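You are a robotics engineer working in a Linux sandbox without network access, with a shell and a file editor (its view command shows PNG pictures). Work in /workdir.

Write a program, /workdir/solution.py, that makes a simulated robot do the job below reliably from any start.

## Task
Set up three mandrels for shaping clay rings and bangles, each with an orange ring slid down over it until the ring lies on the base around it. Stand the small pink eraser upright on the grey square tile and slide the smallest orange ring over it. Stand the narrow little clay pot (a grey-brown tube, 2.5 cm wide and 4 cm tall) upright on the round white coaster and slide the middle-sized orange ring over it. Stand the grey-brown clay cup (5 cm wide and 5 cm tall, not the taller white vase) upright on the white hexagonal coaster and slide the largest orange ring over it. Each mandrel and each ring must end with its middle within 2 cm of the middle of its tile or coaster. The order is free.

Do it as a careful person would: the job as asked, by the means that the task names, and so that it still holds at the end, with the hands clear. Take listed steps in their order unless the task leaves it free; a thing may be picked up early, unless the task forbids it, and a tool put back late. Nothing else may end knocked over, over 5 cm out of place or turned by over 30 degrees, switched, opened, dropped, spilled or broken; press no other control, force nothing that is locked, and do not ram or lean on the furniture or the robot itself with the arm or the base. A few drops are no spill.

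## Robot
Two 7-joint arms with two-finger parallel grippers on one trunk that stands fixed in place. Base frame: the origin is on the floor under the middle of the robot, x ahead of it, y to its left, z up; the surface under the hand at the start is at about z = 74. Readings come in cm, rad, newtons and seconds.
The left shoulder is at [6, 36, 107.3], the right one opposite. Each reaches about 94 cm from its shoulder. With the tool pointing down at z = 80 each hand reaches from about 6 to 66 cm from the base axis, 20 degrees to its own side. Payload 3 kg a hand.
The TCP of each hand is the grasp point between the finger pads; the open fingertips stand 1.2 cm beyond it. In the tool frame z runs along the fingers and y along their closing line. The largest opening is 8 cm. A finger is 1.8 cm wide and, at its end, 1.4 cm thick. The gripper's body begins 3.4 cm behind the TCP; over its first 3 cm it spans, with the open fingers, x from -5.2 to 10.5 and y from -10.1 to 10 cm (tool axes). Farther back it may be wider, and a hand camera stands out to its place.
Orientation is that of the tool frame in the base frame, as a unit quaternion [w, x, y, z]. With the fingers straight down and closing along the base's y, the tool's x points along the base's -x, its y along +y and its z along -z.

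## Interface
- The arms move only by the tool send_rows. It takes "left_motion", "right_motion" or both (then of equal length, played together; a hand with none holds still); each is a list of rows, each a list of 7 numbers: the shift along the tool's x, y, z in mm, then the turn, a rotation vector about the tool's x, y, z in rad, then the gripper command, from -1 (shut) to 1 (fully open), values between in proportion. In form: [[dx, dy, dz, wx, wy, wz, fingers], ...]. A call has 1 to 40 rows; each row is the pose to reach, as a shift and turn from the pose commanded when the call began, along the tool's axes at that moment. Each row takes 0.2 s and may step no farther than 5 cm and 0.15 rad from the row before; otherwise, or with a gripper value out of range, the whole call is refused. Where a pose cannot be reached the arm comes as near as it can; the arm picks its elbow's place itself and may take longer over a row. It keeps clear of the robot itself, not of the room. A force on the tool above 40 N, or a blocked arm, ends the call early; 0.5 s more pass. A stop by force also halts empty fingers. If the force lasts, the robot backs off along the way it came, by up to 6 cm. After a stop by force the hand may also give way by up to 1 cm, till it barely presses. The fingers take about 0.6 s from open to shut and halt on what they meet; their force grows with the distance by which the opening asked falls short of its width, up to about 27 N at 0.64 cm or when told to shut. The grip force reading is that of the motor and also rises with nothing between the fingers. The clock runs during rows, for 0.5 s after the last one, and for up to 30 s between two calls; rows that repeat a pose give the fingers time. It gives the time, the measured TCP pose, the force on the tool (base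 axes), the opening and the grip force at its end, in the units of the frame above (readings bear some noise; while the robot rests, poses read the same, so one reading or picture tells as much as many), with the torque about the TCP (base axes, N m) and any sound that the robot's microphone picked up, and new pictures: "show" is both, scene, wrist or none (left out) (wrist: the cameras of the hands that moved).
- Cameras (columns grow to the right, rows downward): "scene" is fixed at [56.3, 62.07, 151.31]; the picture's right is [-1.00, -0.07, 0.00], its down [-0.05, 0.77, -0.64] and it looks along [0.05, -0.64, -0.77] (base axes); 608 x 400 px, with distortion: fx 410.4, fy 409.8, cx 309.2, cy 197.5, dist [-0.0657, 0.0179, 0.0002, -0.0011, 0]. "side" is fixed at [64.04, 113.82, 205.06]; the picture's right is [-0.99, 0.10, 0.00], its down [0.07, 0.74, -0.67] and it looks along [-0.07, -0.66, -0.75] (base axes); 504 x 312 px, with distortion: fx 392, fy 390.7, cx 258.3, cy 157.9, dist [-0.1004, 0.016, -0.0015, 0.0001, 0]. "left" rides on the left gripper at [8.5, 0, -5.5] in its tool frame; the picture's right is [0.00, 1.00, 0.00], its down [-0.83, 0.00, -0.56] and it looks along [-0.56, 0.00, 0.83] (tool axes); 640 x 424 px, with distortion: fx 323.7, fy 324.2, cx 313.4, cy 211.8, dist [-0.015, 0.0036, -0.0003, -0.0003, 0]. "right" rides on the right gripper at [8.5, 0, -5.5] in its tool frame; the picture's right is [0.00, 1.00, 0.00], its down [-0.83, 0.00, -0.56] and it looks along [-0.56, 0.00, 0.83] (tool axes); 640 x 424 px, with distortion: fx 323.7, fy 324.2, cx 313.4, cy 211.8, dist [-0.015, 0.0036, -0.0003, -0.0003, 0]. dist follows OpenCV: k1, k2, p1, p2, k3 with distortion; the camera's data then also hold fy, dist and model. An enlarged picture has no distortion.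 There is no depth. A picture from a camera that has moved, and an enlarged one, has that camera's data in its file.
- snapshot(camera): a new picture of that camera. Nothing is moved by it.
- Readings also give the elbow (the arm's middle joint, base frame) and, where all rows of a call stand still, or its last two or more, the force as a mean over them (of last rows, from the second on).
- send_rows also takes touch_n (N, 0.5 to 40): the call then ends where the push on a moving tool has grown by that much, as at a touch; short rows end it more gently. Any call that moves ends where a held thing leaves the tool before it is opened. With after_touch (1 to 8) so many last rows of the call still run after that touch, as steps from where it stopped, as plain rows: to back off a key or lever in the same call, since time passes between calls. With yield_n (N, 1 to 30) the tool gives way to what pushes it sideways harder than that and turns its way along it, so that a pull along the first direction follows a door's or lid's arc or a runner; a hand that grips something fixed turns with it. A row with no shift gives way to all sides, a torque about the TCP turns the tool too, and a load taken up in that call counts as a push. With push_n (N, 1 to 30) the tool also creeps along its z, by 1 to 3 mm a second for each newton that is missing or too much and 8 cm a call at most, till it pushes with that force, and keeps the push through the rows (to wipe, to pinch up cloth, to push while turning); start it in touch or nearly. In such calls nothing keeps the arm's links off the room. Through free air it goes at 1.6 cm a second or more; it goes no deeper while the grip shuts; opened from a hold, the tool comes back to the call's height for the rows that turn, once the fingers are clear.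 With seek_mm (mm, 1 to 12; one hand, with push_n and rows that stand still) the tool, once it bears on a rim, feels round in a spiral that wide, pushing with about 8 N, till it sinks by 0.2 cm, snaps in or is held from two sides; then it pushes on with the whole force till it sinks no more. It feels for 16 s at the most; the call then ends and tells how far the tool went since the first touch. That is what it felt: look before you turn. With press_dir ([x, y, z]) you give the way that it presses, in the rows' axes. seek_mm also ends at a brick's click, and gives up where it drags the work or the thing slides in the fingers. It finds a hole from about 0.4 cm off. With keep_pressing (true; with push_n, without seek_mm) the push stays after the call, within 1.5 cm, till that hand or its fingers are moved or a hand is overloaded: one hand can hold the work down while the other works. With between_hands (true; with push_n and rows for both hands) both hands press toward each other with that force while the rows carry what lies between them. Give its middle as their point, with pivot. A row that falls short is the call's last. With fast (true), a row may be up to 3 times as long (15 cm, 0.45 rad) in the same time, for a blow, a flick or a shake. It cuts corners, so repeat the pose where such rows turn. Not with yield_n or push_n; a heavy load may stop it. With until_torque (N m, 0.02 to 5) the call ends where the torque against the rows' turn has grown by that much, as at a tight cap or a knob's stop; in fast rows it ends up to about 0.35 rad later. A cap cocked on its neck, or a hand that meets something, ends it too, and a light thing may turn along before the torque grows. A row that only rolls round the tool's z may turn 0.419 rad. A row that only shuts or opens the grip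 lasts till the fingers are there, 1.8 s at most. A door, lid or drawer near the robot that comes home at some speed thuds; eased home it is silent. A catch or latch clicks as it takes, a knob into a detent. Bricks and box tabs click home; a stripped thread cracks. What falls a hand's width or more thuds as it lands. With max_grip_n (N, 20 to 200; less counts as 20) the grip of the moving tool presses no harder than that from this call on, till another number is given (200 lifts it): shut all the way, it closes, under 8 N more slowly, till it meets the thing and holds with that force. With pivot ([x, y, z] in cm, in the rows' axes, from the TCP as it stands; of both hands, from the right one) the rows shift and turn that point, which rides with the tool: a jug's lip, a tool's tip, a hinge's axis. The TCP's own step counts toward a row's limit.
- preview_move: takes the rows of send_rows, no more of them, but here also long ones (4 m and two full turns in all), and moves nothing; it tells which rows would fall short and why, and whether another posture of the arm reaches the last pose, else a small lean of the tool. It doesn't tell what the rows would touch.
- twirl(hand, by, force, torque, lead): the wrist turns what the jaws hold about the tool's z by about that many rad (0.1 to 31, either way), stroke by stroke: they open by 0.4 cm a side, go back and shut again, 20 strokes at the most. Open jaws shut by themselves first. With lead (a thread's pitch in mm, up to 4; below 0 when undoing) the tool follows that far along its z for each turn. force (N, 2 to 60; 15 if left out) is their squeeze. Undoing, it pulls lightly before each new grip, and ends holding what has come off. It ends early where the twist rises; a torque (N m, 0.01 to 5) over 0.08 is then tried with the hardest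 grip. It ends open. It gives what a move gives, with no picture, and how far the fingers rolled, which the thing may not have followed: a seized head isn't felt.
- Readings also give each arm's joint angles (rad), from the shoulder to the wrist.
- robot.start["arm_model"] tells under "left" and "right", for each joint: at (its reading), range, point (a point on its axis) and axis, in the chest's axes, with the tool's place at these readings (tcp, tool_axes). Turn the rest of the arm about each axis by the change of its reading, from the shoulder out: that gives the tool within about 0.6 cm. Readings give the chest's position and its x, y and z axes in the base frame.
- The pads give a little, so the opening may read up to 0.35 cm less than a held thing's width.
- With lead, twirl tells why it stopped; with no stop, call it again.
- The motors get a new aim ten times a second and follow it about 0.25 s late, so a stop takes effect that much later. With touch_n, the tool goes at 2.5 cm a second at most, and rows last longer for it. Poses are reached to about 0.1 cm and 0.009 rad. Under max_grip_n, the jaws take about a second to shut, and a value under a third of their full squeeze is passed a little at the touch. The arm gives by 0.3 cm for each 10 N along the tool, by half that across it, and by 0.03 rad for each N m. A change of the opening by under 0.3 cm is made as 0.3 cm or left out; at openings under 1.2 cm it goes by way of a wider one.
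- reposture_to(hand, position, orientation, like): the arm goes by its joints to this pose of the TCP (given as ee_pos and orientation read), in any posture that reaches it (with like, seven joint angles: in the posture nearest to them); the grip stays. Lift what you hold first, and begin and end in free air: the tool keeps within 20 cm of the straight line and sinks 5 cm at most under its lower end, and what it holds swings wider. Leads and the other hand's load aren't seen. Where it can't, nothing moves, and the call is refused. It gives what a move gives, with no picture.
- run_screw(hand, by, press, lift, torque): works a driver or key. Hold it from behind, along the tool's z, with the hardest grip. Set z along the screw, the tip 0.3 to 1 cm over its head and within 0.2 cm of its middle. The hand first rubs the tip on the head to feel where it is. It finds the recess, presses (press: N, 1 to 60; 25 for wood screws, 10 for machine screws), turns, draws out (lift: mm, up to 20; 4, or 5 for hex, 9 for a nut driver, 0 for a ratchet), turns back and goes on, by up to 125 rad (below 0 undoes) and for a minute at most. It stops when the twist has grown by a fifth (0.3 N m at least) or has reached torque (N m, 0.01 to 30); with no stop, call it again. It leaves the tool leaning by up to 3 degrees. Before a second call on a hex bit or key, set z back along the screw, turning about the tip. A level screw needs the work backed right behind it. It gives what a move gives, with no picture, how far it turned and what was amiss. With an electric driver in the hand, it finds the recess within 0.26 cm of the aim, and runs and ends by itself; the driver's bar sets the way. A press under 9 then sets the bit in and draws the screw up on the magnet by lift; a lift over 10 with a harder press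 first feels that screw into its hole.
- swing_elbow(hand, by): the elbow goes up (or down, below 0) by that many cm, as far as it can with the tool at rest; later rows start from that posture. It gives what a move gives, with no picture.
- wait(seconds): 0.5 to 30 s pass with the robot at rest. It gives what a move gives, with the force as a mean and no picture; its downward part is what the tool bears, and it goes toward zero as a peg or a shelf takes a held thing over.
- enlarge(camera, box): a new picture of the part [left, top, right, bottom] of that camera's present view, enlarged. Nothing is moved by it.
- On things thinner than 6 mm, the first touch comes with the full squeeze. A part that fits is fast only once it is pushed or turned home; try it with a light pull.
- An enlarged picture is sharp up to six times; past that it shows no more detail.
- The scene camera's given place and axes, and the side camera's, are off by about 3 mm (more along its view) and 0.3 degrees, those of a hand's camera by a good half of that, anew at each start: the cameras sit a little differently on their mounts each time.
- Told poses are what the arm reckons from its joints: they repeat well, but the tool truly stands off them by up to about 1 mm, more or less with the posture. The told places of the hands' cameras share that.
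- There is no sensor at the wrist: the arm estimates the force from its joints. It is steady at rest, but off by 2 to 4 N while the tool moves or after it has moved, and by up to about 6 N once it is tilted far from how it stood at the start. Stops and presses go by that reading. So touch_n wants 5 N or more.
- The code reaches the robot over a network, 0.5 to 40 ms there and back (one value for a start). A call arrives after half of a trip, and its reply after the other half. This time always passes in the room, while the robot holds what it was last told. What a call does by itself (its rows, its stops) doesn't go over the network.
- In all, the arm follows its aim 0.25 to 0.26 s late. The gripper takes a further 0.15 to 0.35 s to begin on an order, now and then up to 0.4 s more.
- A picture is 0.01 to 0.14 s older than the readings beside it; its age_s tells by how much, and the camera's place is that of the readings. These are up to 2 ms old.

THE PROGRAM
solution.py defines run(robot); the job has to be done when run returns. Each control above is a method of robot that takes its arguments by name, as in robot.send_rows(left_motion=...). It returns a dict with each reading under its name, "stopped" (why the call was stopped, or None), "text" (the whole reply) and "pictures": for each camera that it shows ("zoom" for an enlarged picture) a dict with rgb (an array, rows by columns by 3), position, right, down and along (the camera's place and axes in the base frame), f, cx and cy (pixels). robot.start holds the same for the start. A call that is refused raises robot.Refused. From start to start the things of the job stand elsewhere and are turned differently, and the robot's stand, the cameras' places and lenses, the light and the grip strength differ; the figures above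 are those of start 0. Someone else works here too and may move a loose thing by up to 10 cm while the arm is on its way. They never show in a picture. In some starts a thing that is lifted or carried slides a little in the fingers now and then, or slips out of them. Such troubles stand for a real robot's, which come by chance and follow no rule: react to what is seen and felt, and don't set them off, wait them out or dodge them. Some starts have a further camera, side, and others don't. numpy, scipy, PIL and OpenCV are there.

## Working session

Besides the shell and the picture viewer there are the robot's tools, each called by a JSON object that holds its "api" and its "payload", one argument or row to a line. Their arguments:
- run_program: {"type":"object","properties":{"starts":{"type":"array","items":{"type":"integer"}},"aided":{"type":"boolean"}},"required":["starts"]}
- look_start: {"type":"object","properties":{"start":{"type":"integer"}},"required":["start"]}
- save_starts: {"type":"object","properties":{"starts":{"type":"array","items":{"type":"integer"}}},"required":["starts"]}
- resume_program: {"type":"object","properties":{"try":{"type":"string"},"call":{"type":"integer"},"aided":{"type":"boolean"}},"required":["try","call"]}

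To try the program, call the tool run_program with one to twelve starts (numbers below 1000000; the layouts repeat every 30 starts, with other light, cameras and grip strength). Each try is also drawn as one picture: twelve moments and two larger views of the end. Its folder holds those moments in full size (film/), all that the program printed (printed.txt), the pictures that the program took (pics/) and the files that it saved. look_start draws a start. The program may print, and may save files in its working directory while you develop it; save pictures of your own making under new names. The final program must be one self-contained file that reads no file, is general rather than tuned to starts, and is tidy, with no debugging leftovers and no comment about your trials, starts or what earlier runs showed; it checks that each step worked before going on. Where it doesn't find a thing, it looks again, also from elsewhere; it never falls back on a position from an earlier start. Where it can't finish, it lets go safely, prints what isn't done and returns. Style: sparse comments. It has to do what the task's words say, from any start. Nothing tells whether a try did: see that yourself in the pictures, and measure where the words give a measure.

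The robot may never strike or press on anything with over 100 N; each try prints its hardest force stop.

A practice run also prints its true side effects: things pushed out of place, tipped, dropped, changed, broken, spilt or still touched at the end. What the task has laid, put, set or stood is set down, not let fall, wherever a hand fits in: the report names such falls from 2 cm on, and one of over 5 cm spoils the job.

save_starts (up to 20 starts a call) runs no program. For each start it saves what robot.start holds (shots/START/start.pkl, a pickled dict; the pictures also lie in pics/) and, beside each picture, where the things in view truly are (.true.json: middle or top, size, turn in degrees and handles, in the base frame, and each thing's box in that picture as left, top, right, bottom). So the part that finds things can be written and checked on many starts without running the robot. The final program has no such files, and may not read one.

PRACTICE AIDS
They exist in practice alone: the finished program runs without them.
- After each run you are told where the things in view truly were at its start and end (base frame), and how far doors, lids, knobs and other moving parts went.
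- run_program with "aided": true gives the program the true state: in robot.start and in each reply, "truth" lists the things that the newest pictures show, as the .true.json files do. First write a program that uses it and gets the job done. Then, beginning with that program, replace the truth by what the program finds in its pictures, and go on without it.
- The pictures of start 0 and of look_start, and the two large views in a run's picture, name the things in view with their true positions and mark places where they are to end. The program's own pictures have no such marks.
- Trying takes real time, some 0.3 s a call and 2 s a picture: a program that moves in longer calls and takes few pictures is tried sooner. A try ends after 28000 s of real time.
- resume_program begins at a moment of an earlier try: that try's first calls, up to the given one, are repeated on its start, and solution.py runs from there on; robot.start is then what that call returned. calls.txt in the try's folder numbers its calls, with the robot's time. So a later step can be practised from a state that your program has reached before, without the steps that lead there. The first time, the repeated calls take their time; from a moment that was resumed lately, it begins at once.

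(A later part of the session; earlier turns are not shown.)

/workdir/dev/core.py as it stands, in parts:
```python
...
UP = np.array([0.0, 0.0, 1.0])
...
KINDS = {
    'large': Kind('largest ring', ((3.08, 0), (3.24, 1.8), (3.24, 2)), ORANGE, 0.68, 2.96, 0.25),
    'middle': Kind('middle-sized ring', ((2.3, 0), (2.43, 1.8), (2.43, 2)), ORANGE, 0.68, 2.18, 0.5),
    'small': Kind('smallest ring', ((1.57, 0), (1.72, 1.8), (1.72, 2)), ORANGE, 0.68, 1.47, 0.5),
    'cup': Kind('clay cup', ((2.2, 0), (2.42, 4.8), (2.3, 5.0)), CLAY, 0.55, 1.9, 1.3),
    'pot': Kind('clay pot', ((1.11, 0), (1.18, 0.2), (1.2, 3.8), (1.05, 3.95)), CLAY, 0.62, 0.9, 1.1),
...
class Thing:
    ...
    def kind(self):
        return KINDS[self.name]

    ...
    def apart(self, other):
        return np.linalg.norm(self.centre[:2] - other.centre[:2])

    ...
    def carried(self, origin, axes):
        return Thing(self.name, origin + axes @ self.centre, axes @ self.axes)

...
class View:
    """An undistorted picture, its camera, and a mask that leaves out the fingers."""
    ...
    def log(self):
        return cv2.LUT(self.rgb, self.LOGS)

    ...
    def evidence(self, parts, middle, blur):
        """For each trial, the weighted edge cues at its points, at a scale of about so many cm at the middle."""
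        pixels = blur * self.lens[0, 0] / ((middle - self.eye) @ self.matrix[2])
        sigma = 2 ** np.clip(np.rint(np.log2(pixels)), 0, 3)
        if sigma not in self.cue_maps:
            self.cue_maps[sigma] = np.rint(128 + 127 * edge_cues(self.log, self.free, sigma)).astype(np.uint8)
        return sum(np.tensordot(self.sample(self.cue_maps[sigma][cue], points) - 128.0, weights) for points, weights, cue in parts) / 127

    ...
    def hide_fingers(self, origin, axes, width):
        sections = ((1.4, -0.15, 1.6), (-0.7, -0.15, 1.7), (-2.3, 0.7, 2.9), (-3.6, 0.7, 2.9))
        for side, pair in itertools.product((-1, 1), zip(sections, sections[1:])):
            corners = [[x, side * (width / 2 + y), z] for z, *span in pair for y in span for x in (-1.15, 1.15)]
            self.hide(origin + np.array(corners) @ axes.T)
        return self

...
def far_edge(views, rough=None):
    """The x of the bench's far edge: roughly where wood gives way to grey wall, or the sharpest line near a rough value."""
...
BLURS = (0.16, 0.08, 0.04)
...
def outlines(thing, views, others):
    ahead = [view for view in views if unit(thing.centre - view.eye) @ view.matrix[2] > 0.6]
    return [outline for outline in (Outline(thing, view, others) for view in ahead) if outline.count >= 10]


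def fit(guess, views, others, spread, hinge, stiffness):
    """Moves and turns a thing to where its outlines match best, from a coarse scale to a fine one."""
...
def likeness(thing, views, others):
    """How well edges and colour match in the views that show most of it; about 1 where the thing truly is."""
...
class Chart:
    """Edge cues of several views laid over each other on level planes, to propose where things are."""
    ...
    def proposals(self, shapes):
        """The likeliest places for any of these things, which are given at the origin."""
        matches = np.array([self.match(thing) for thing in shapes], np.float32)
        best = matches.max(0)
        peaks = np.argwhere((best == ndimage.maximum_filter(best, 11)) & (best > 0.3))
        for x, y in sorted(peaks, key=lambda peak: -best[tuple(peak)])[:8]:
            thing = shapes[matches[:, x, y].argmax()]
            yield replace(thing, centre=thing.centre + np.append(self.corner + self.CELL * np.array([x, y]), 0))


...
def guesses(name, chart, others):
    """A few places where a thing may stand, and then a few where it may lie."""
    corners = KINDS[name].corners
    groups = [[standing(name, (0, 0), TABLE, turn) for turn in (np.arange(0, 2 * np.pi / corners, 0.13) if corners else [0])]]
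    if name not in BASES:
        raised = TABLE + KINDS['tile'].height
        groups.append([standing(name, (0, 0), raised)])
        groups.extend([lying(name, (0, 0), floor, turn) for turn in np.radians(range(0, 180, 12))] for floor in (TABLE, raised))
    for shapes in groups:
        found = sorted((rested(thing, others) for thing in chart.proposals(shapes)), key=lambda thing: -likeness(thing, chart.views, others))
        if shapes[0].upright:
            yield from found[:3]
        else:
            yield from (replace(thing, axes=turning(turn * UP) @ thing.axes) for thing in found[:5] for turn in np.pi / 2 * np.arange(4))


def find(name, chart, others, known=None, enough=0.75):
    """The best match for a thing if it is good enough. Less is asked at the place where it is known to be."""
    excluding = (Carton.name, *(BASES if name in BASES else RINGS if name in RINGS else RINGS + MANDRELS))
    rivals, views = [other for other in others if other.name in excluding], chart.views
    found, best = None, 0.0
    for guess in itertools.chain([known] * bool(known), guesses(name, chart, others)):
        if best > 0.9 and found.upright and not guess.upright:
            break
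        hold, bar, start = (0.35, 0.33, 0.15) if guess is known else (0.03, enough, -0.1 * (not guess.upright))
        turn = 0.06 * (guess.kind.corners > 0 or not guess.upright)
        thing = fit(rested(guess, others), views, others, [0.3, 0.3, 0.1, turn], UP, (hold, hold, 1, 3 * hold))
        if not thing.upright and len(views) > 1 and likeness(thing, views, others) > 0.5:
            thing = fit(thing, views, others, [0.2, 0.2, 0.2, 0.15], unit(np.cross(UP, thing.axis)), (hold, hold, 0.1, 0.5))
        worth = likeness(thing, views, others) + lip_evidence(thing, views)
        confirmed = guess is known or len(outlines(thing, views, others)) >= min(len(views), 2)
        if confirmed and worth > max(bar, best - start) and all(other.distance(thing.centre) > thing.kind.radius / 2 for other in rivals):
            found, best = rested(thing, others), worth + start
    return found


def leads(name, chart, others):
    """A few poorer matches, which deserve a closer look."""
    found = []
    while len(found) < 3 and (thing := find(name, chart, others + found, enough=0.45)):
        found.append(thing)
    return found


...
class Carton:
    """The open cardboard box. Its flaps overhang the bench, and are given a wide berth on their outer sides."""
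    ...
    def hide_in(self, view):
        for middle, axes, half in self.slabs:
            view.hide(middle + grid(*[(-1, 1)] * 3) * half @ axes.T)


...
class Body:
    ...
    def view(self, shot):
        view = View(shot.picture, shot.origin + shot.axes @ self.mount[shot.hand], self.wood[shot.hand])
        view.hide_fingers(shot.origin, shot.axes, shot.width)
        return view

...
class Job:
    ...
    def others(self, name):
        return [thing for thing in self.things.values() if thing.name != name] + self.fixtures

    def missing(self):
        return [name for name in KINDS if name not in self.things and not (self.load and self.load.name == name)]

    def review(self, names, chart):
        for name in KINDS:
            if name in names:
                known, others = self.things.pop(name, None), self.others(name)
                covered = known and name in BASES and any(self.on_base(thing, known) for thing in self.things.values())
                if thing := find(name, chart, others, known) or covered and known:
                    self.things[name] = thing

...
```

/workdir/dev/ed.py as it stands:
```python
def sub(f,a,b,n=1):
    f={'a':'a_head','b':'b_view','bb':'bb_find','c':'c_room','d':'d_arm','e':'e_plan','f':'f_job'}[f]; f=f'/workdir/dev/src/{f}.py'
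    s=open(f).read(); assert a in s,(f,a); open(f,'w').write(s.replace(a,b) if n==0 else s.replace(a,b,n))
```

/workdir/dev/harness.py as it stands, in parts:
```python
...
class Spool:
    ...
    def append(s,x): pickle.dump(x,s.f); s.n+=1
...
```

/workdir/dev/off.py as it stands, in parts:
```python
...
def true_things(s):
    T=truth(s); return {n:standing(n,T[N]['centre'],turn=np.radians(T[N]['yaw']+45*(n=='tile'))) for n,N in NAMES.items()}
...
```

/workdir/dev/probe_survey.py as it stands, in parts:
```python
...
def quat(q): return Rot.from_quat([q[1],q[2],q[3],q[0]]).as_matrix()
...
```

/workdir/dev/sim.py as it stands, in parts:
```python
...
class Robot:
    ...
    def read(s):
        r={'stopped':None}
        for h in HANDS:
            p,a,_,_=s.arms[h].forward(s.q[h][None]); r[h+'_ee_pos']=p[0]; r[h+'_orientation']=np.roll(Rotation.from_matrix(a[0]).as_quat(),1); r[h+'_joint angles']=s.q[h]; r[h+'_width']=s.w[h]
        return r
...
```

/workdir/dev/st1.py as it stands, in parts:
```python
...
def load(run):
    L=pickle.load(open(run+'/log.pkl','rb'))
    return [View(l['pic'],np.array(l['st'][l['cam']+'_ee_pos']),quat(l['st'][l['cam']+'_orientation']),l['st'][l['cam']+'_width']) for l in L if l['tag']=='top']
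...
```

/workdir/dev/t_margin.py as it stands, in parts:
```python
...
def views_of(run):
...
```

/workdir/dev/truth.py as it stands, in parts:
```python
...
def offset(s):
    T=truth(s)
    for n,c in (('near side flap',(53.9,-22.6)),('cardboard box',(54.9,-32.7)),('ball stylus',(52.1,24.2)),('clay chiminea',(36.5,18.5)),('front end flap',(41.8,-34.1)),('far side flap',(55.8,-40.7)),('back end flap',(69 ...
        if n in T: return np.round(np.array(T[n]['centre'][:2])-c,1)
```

```bash
cd /workdir/dev && python3 - <<'EOF'
import sys
sys.path.insert(0,'/workdir/dev')
from ed import sub
sub('bb', "def lip_evidence(", '''def evenness(thing, views, others):
    """1 if all the visible sides of a square match about equally well, less for a mere corner of something."""
    if thing.kind.corners != 4:
        return 1.0
    matches, counts = np.zeros(4), np.zeros(4)
    for outline in outlines(thing, views, others):
        for (points, weights, cue), side in itertools.product(outline.parts, range(4)):
            on = (points @ thing.axes[:, :2] > 0) @ [1, 2] == side
            if on.any():
                matches[side] += outline.view.evidence([(thing.centre + points[None, on], weights[on], cue)], thing.centre, BLURS[-1])[0]
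                counts[side] += on.sum()
    mean = max(matches.sum() / (counts.sum() + 1), 0.01)
    return np.clip(np.sort((matches + 12 * mean) / (counts + 12))[:2].mean() / mean / 0.65, 0, 1)


def lip_evidence(''')
EOF
python3 - <<'EOF'
import glob,pickle,numpy as np,warnings
np.set_printoptions(precision=2,suppress=True,linewidth=200)
R=[r for f in glob.glob('/workdir/dev/cache/tprof_*.pkl') for r in pickle.load(open(f,'rb'))]
def ev(r):
    m,c=r['ev'].sum((0,1)),r['cnt'].sum((0,1)); mean=max(m.sum()/(c.sum()+1),.01); return np.sort((m+12*mean)/(c+12))[:2].mean()/mean
for k in (.6,.65,.7,.75):
    W=lambda r:r['w']*np.clip(ev(r)/k,0,1)
    print(k,np.sort([W(r) for r in R if r['ok']])[:4],np.sort([W(r) for r in R if not r['ok']])[-5:])
print([(r['s'],r['p'].round(),round(r['w'],2),round(ev(r),2)) for r in sorted((r for r in R if not r['ok']),key=lambda r:-r['w']*min(ev(r)/.65,1))[:4]])
EOF
cat > t_tileclose.py <<'EOF'
from replay import *
out=[]
for run in sys.argv[1:]:
    A=pickle.load(open(f'/workdir/runs/{run}/log.pkl','rb')); s=int(run.split('start')[-1]); o=offset(s%30); C=Carton(54.9+o[0],-32.3+o[1],np.radians(7.2))
    for l in A:
        if l['tag'] in('start','survey') or not l.get('things') or 'tile' not in l['things']: continue
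        T={k:Thing(**v) for k,v in l['things'].items()}; t=T.pop('tile'); st=l['st']; h=l['cam']; org=np.array(st[h+'_ee_pos']); ax=quat(st[h+'_orientation'])
        v=View(l['pic'],org+ax@l['mount'],l['wood']); v.hide_fingers(org,ax,st[h+'_width']); others=[*T.values(),C]
        if l['load']: v.screens=[Thing(**l['load']).carried(org,ax)]
        O=outlines(t,[v],others)
        if not O or O[0].count<70 or v.eye[2]<86: continue
        f=fit(t,[v],others,[.3,.3,.1,.06],UP,(.03,.03,1,.09)); out.append((likeness(f,[v],others),evenness(f,[v],others)))
out=np.array(out); print(len(out),np.percentile(out[:,0],[2,10,50]),np.percentile(out[:,1],[2,10,50]),np.percentile(out.prod(1),[2,10,50]),(out[:,0]>.75).mean(),(out.prod(1)>.75).mean())
EOF
python3 t_tileclose.py $(cd ../runs; ls -d 035_start57[1-9] 035_start58* 036_*)
```

```text
0.6 [0.78 0.97 0.98 0.98] [0.65 0.65 0.69 0.71 0.75]
0.65 [0.78 0.97 0.98 0.98] [0.64 0.64 0.65 0.66 0.75]
0.7 [0.78 0.94 0.97 0.98] [0.62 0.64 0.64 0.65 0.72]
0.75 [0.78 0.88 0.93 0.94] [0.61 0.64 0.64 0.65 0.67]
[(1009, array([66.,  0.]), np.float64(0.75), np.float64(0.66)), (1018, array([66., 46.]), np.float64(0.76), np.float64(0.56)), (576, array([ 37., -11.]), np.float64(0.65), np.float64(0.75)), (1012, array([ 37., -11.]), np.float64(0.64), np.float64(0.8))]
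115 [0.71 0.86 1.1 ] [0.89 1.   1.  ] [0.67 0.86 1.1 ] 0.9652173913043478 0.9565217391304348
```

```bash
cd /workdir && python3 - <<'EOF'
import sys
sys.path.insert(0,'dev')
from ed import sub
s=open('dev/src/bb_find.py').read()
assert s.count('def evenness')==1
sub('bb', "/ mean / 0.65, 0, 1)", "/ mean / 0.7, 0, 1)")
sub('bb', "worth = likeness(thing, views, others) + lip_evidence(thing, views)",
          "worth = likeness(thing, views, others) * (guess is known or evenness(thing, views, others)) + lip_evidence(thing, views)")
sub('bb', "key=lambda peak: -best[tuple(peak)])[:8]:", "key=lambda peak: -best[tuple(peak)])[:12]:")
sub('bb', "yield from found[:3]", "yield from found[:4]")
EOF
python3 dev/build.py; cp dev/core.py solution.py; diff dev/final_041.py dev/core.py; cat > dev/t_review.py <<'EOF'
from t_margin import *
for run in sys.argv[1:]:
    s=int(run.split('start')[-1]); J,V=views_of(run); T=true_things(s%30); o=offset(s%30)
    edge=far_edge(V,J.edge); C=Carton(54.9+o[0],-32.3+o[1],np.radians(7.2)); J.fixtures=[C]
    for v in V: C.hide_in(v)
    t0=time.process_time(); chart=Chart(V,(edge-23,0),(24,60)); J.review(KINDS,chart)
    bad=[(n,t.centre.round(1).tolist()) for n,t in J.things.items() if t.apart(T[n])>.5 or not t.upright]
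    L=[(l.name,round(l.apart(T[l.name]),1)) for n in J.missing() for l in leads(n,chart,J.others(n))]
    print(s,*([bad,J.missing(),L] if bad or J.missing() else []),f'{time.process_time()-t0:.0f}s',end='; ',flush=True)
EOF
cd dev; export OMP_NUM_THREADS=1; A=$(cd ../runs; ls -d 035_start57[1-9] 035_start58* 036_* ); B=$(cd ../runs; ls -d 037_* 041_start101* 041_start102[012]); (python3 t_review.py $A > /tmp/ma.txt 2>&1 & python3 t_review.py $B > /tmp/mb.txt 2>&1; wait); cat /tmp/ma.txt /tmp/mb.txt
```

```text
439a440,454
> def evenness(thing, views, others):
>     """1 if all the visible sides of a square match about equally well, less for a mere corner of something."""
>     if thing.kind.corners != 4:
>         return 1.0
>     matches, counts = np.zeros(4), np.zeros(4)
>     for outline in outlines(thing, views, others):
>         for (points, weights, cue), side in itertools.product(outline.parts, range(4)):
>             on = (points @ thing.axes[:, :2] > 0) @ [1, 2] == side
>             if on.any():
>                 matches[side] += outline.view.evidence([(thing.centre + points[None, on], weights[on], cue)], thing.centre, BLURS[-1])[0]
>                 counts[side] += on.sum()
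>     mean = max(matches.sum() / (counts.sum() + 1), 0.01)
>     return np.clip(np.sort((matches + 12 * mean) / (counts + 12))[:2].mean() / mean / 0.7, 0, 1)
> 
> 
490c505
<         for x, y in sorted(peaks, key=lambda peak: -best[tuple(peak)])[:8]:
---
>         for x, y in sorted(peaks, key=lambda peak: -best[tuple(peak)])[:12]:
516c531
<             yield from found[:3]
---
>             yield from found[:4]
521c536
< def find(name, chart, others, known=None):
---
> def find(name, chart, others, known=None, enough=0.75):
529c544
<         hold, bar, start = (0.35, 0.33, 0.15) if guess is known else (0.03, 0.75, -0.1 * (not guess.upright))
---
>         hold, bar, start = (0.35, 0.33, 0.15) if guess is known else (0.03, enough, -0.1 * (not guess.upright))
534c549
<         worth = likeness(thing, views, others) + lip_evidence(thing, views)
---
>         worth = likeness(thing, views, others) * (guess is known or evenness(thing, views, others)) + lip_evidence(thing, views)
540a556,563
> def leads(name, chart, others):
>     """A few poorer matches, which deserve a closer look."""
>     found = []
>     while len(found) < 3 and (thing := find(name, chart, others + found, enough=0.45)):
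>         found.append(thing)
>     return found
> 
> 
993c1016
<     EASY, TOO_RISKY, AWKWARD = 14.0, 120.0, 200.0
---
>     EASY, TOO_RISKY, AWKWARD = 14.0, 240.0, 200.0
1284c1307,1310
<         """Maps the whole bench and finds the things on it."""
---
>         """Maps the whole bench and finds the things on it, from close by where the match is doubtful."""
>         def map_room():
>             self.planner = Planner(Room(self.edge, stereo, points, carton, self.things.values()), self.body, self.things, self.failed)
> 
1295c1321,1323
<         self.review(KINDS, Chart(views, (self.edge - 23, 0), (24, 60)))
---
>         chart = Chart(views, (self.edge - 23, 0), (24, 60))
>         self.review(KINDS, chart)
>         doubtful = [lead for name in self.missing() for lead in leads(name, chart, self.others(name))]
1298c1326
<         self.planner = Planner(Room(self.edge, stereo, points, carton, self.things.values()), self.body, self.things, self.failed)
---
>         map_room()
1299a1328,1331
>         for lead in doubtful:
>             if lead.name in self.missing():
>                 self.look_round(lead.centre)
>                 map_room()
1342d1373
<         self.spots, self.looks_left = [], 2
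1469a1501
>             self.spots, self.looks_left = [], 2
Still running in the background as job /tmp/bash_jobs.1000/6da4bdea4a6e (pid 13679).
```

```bash
cd /workdir && cat /tmp/ma.txt /tmp/mb.txt; cat /tmp/bash_jobs.1000/6da4bdea4a6e/stderr | tail; cmp solution.py dev/core.py && wc -l solution.py
```

```text
571 25s; 572 23s; 573 23s; 574 28s; 575 22s; 576 23s; 577 22s; 578 21s; 579 25s; 580 22s; 581 22s; 582 23s; 583 23s; 584 25s; 585 24s; 586 29s; 587 23s; 588 30s; 589 30s; 590 23s; 591 24s; 592 29s; 600 24s; 1000 24s; 1001 23s; 1002 23s; 1003 23s; 1004 22s; 1005 27s; 1006 27s; 1007 28s; 1008 23s; 1009 22s; 1010 22s; 1011 23s; 1012 24s; 1013 32s; 1014 [] ['eraser'] [('eraser', np.float64(0.1))] 41s; 1015 24s; 1016 23s; 1017 [] ['eraser'] [('eraser', np.float64(0.1))] 40s; 1018 27s; 1019 22s; 1020 22s; 1021 17s; 1022 20s; 1545 solution.py
```

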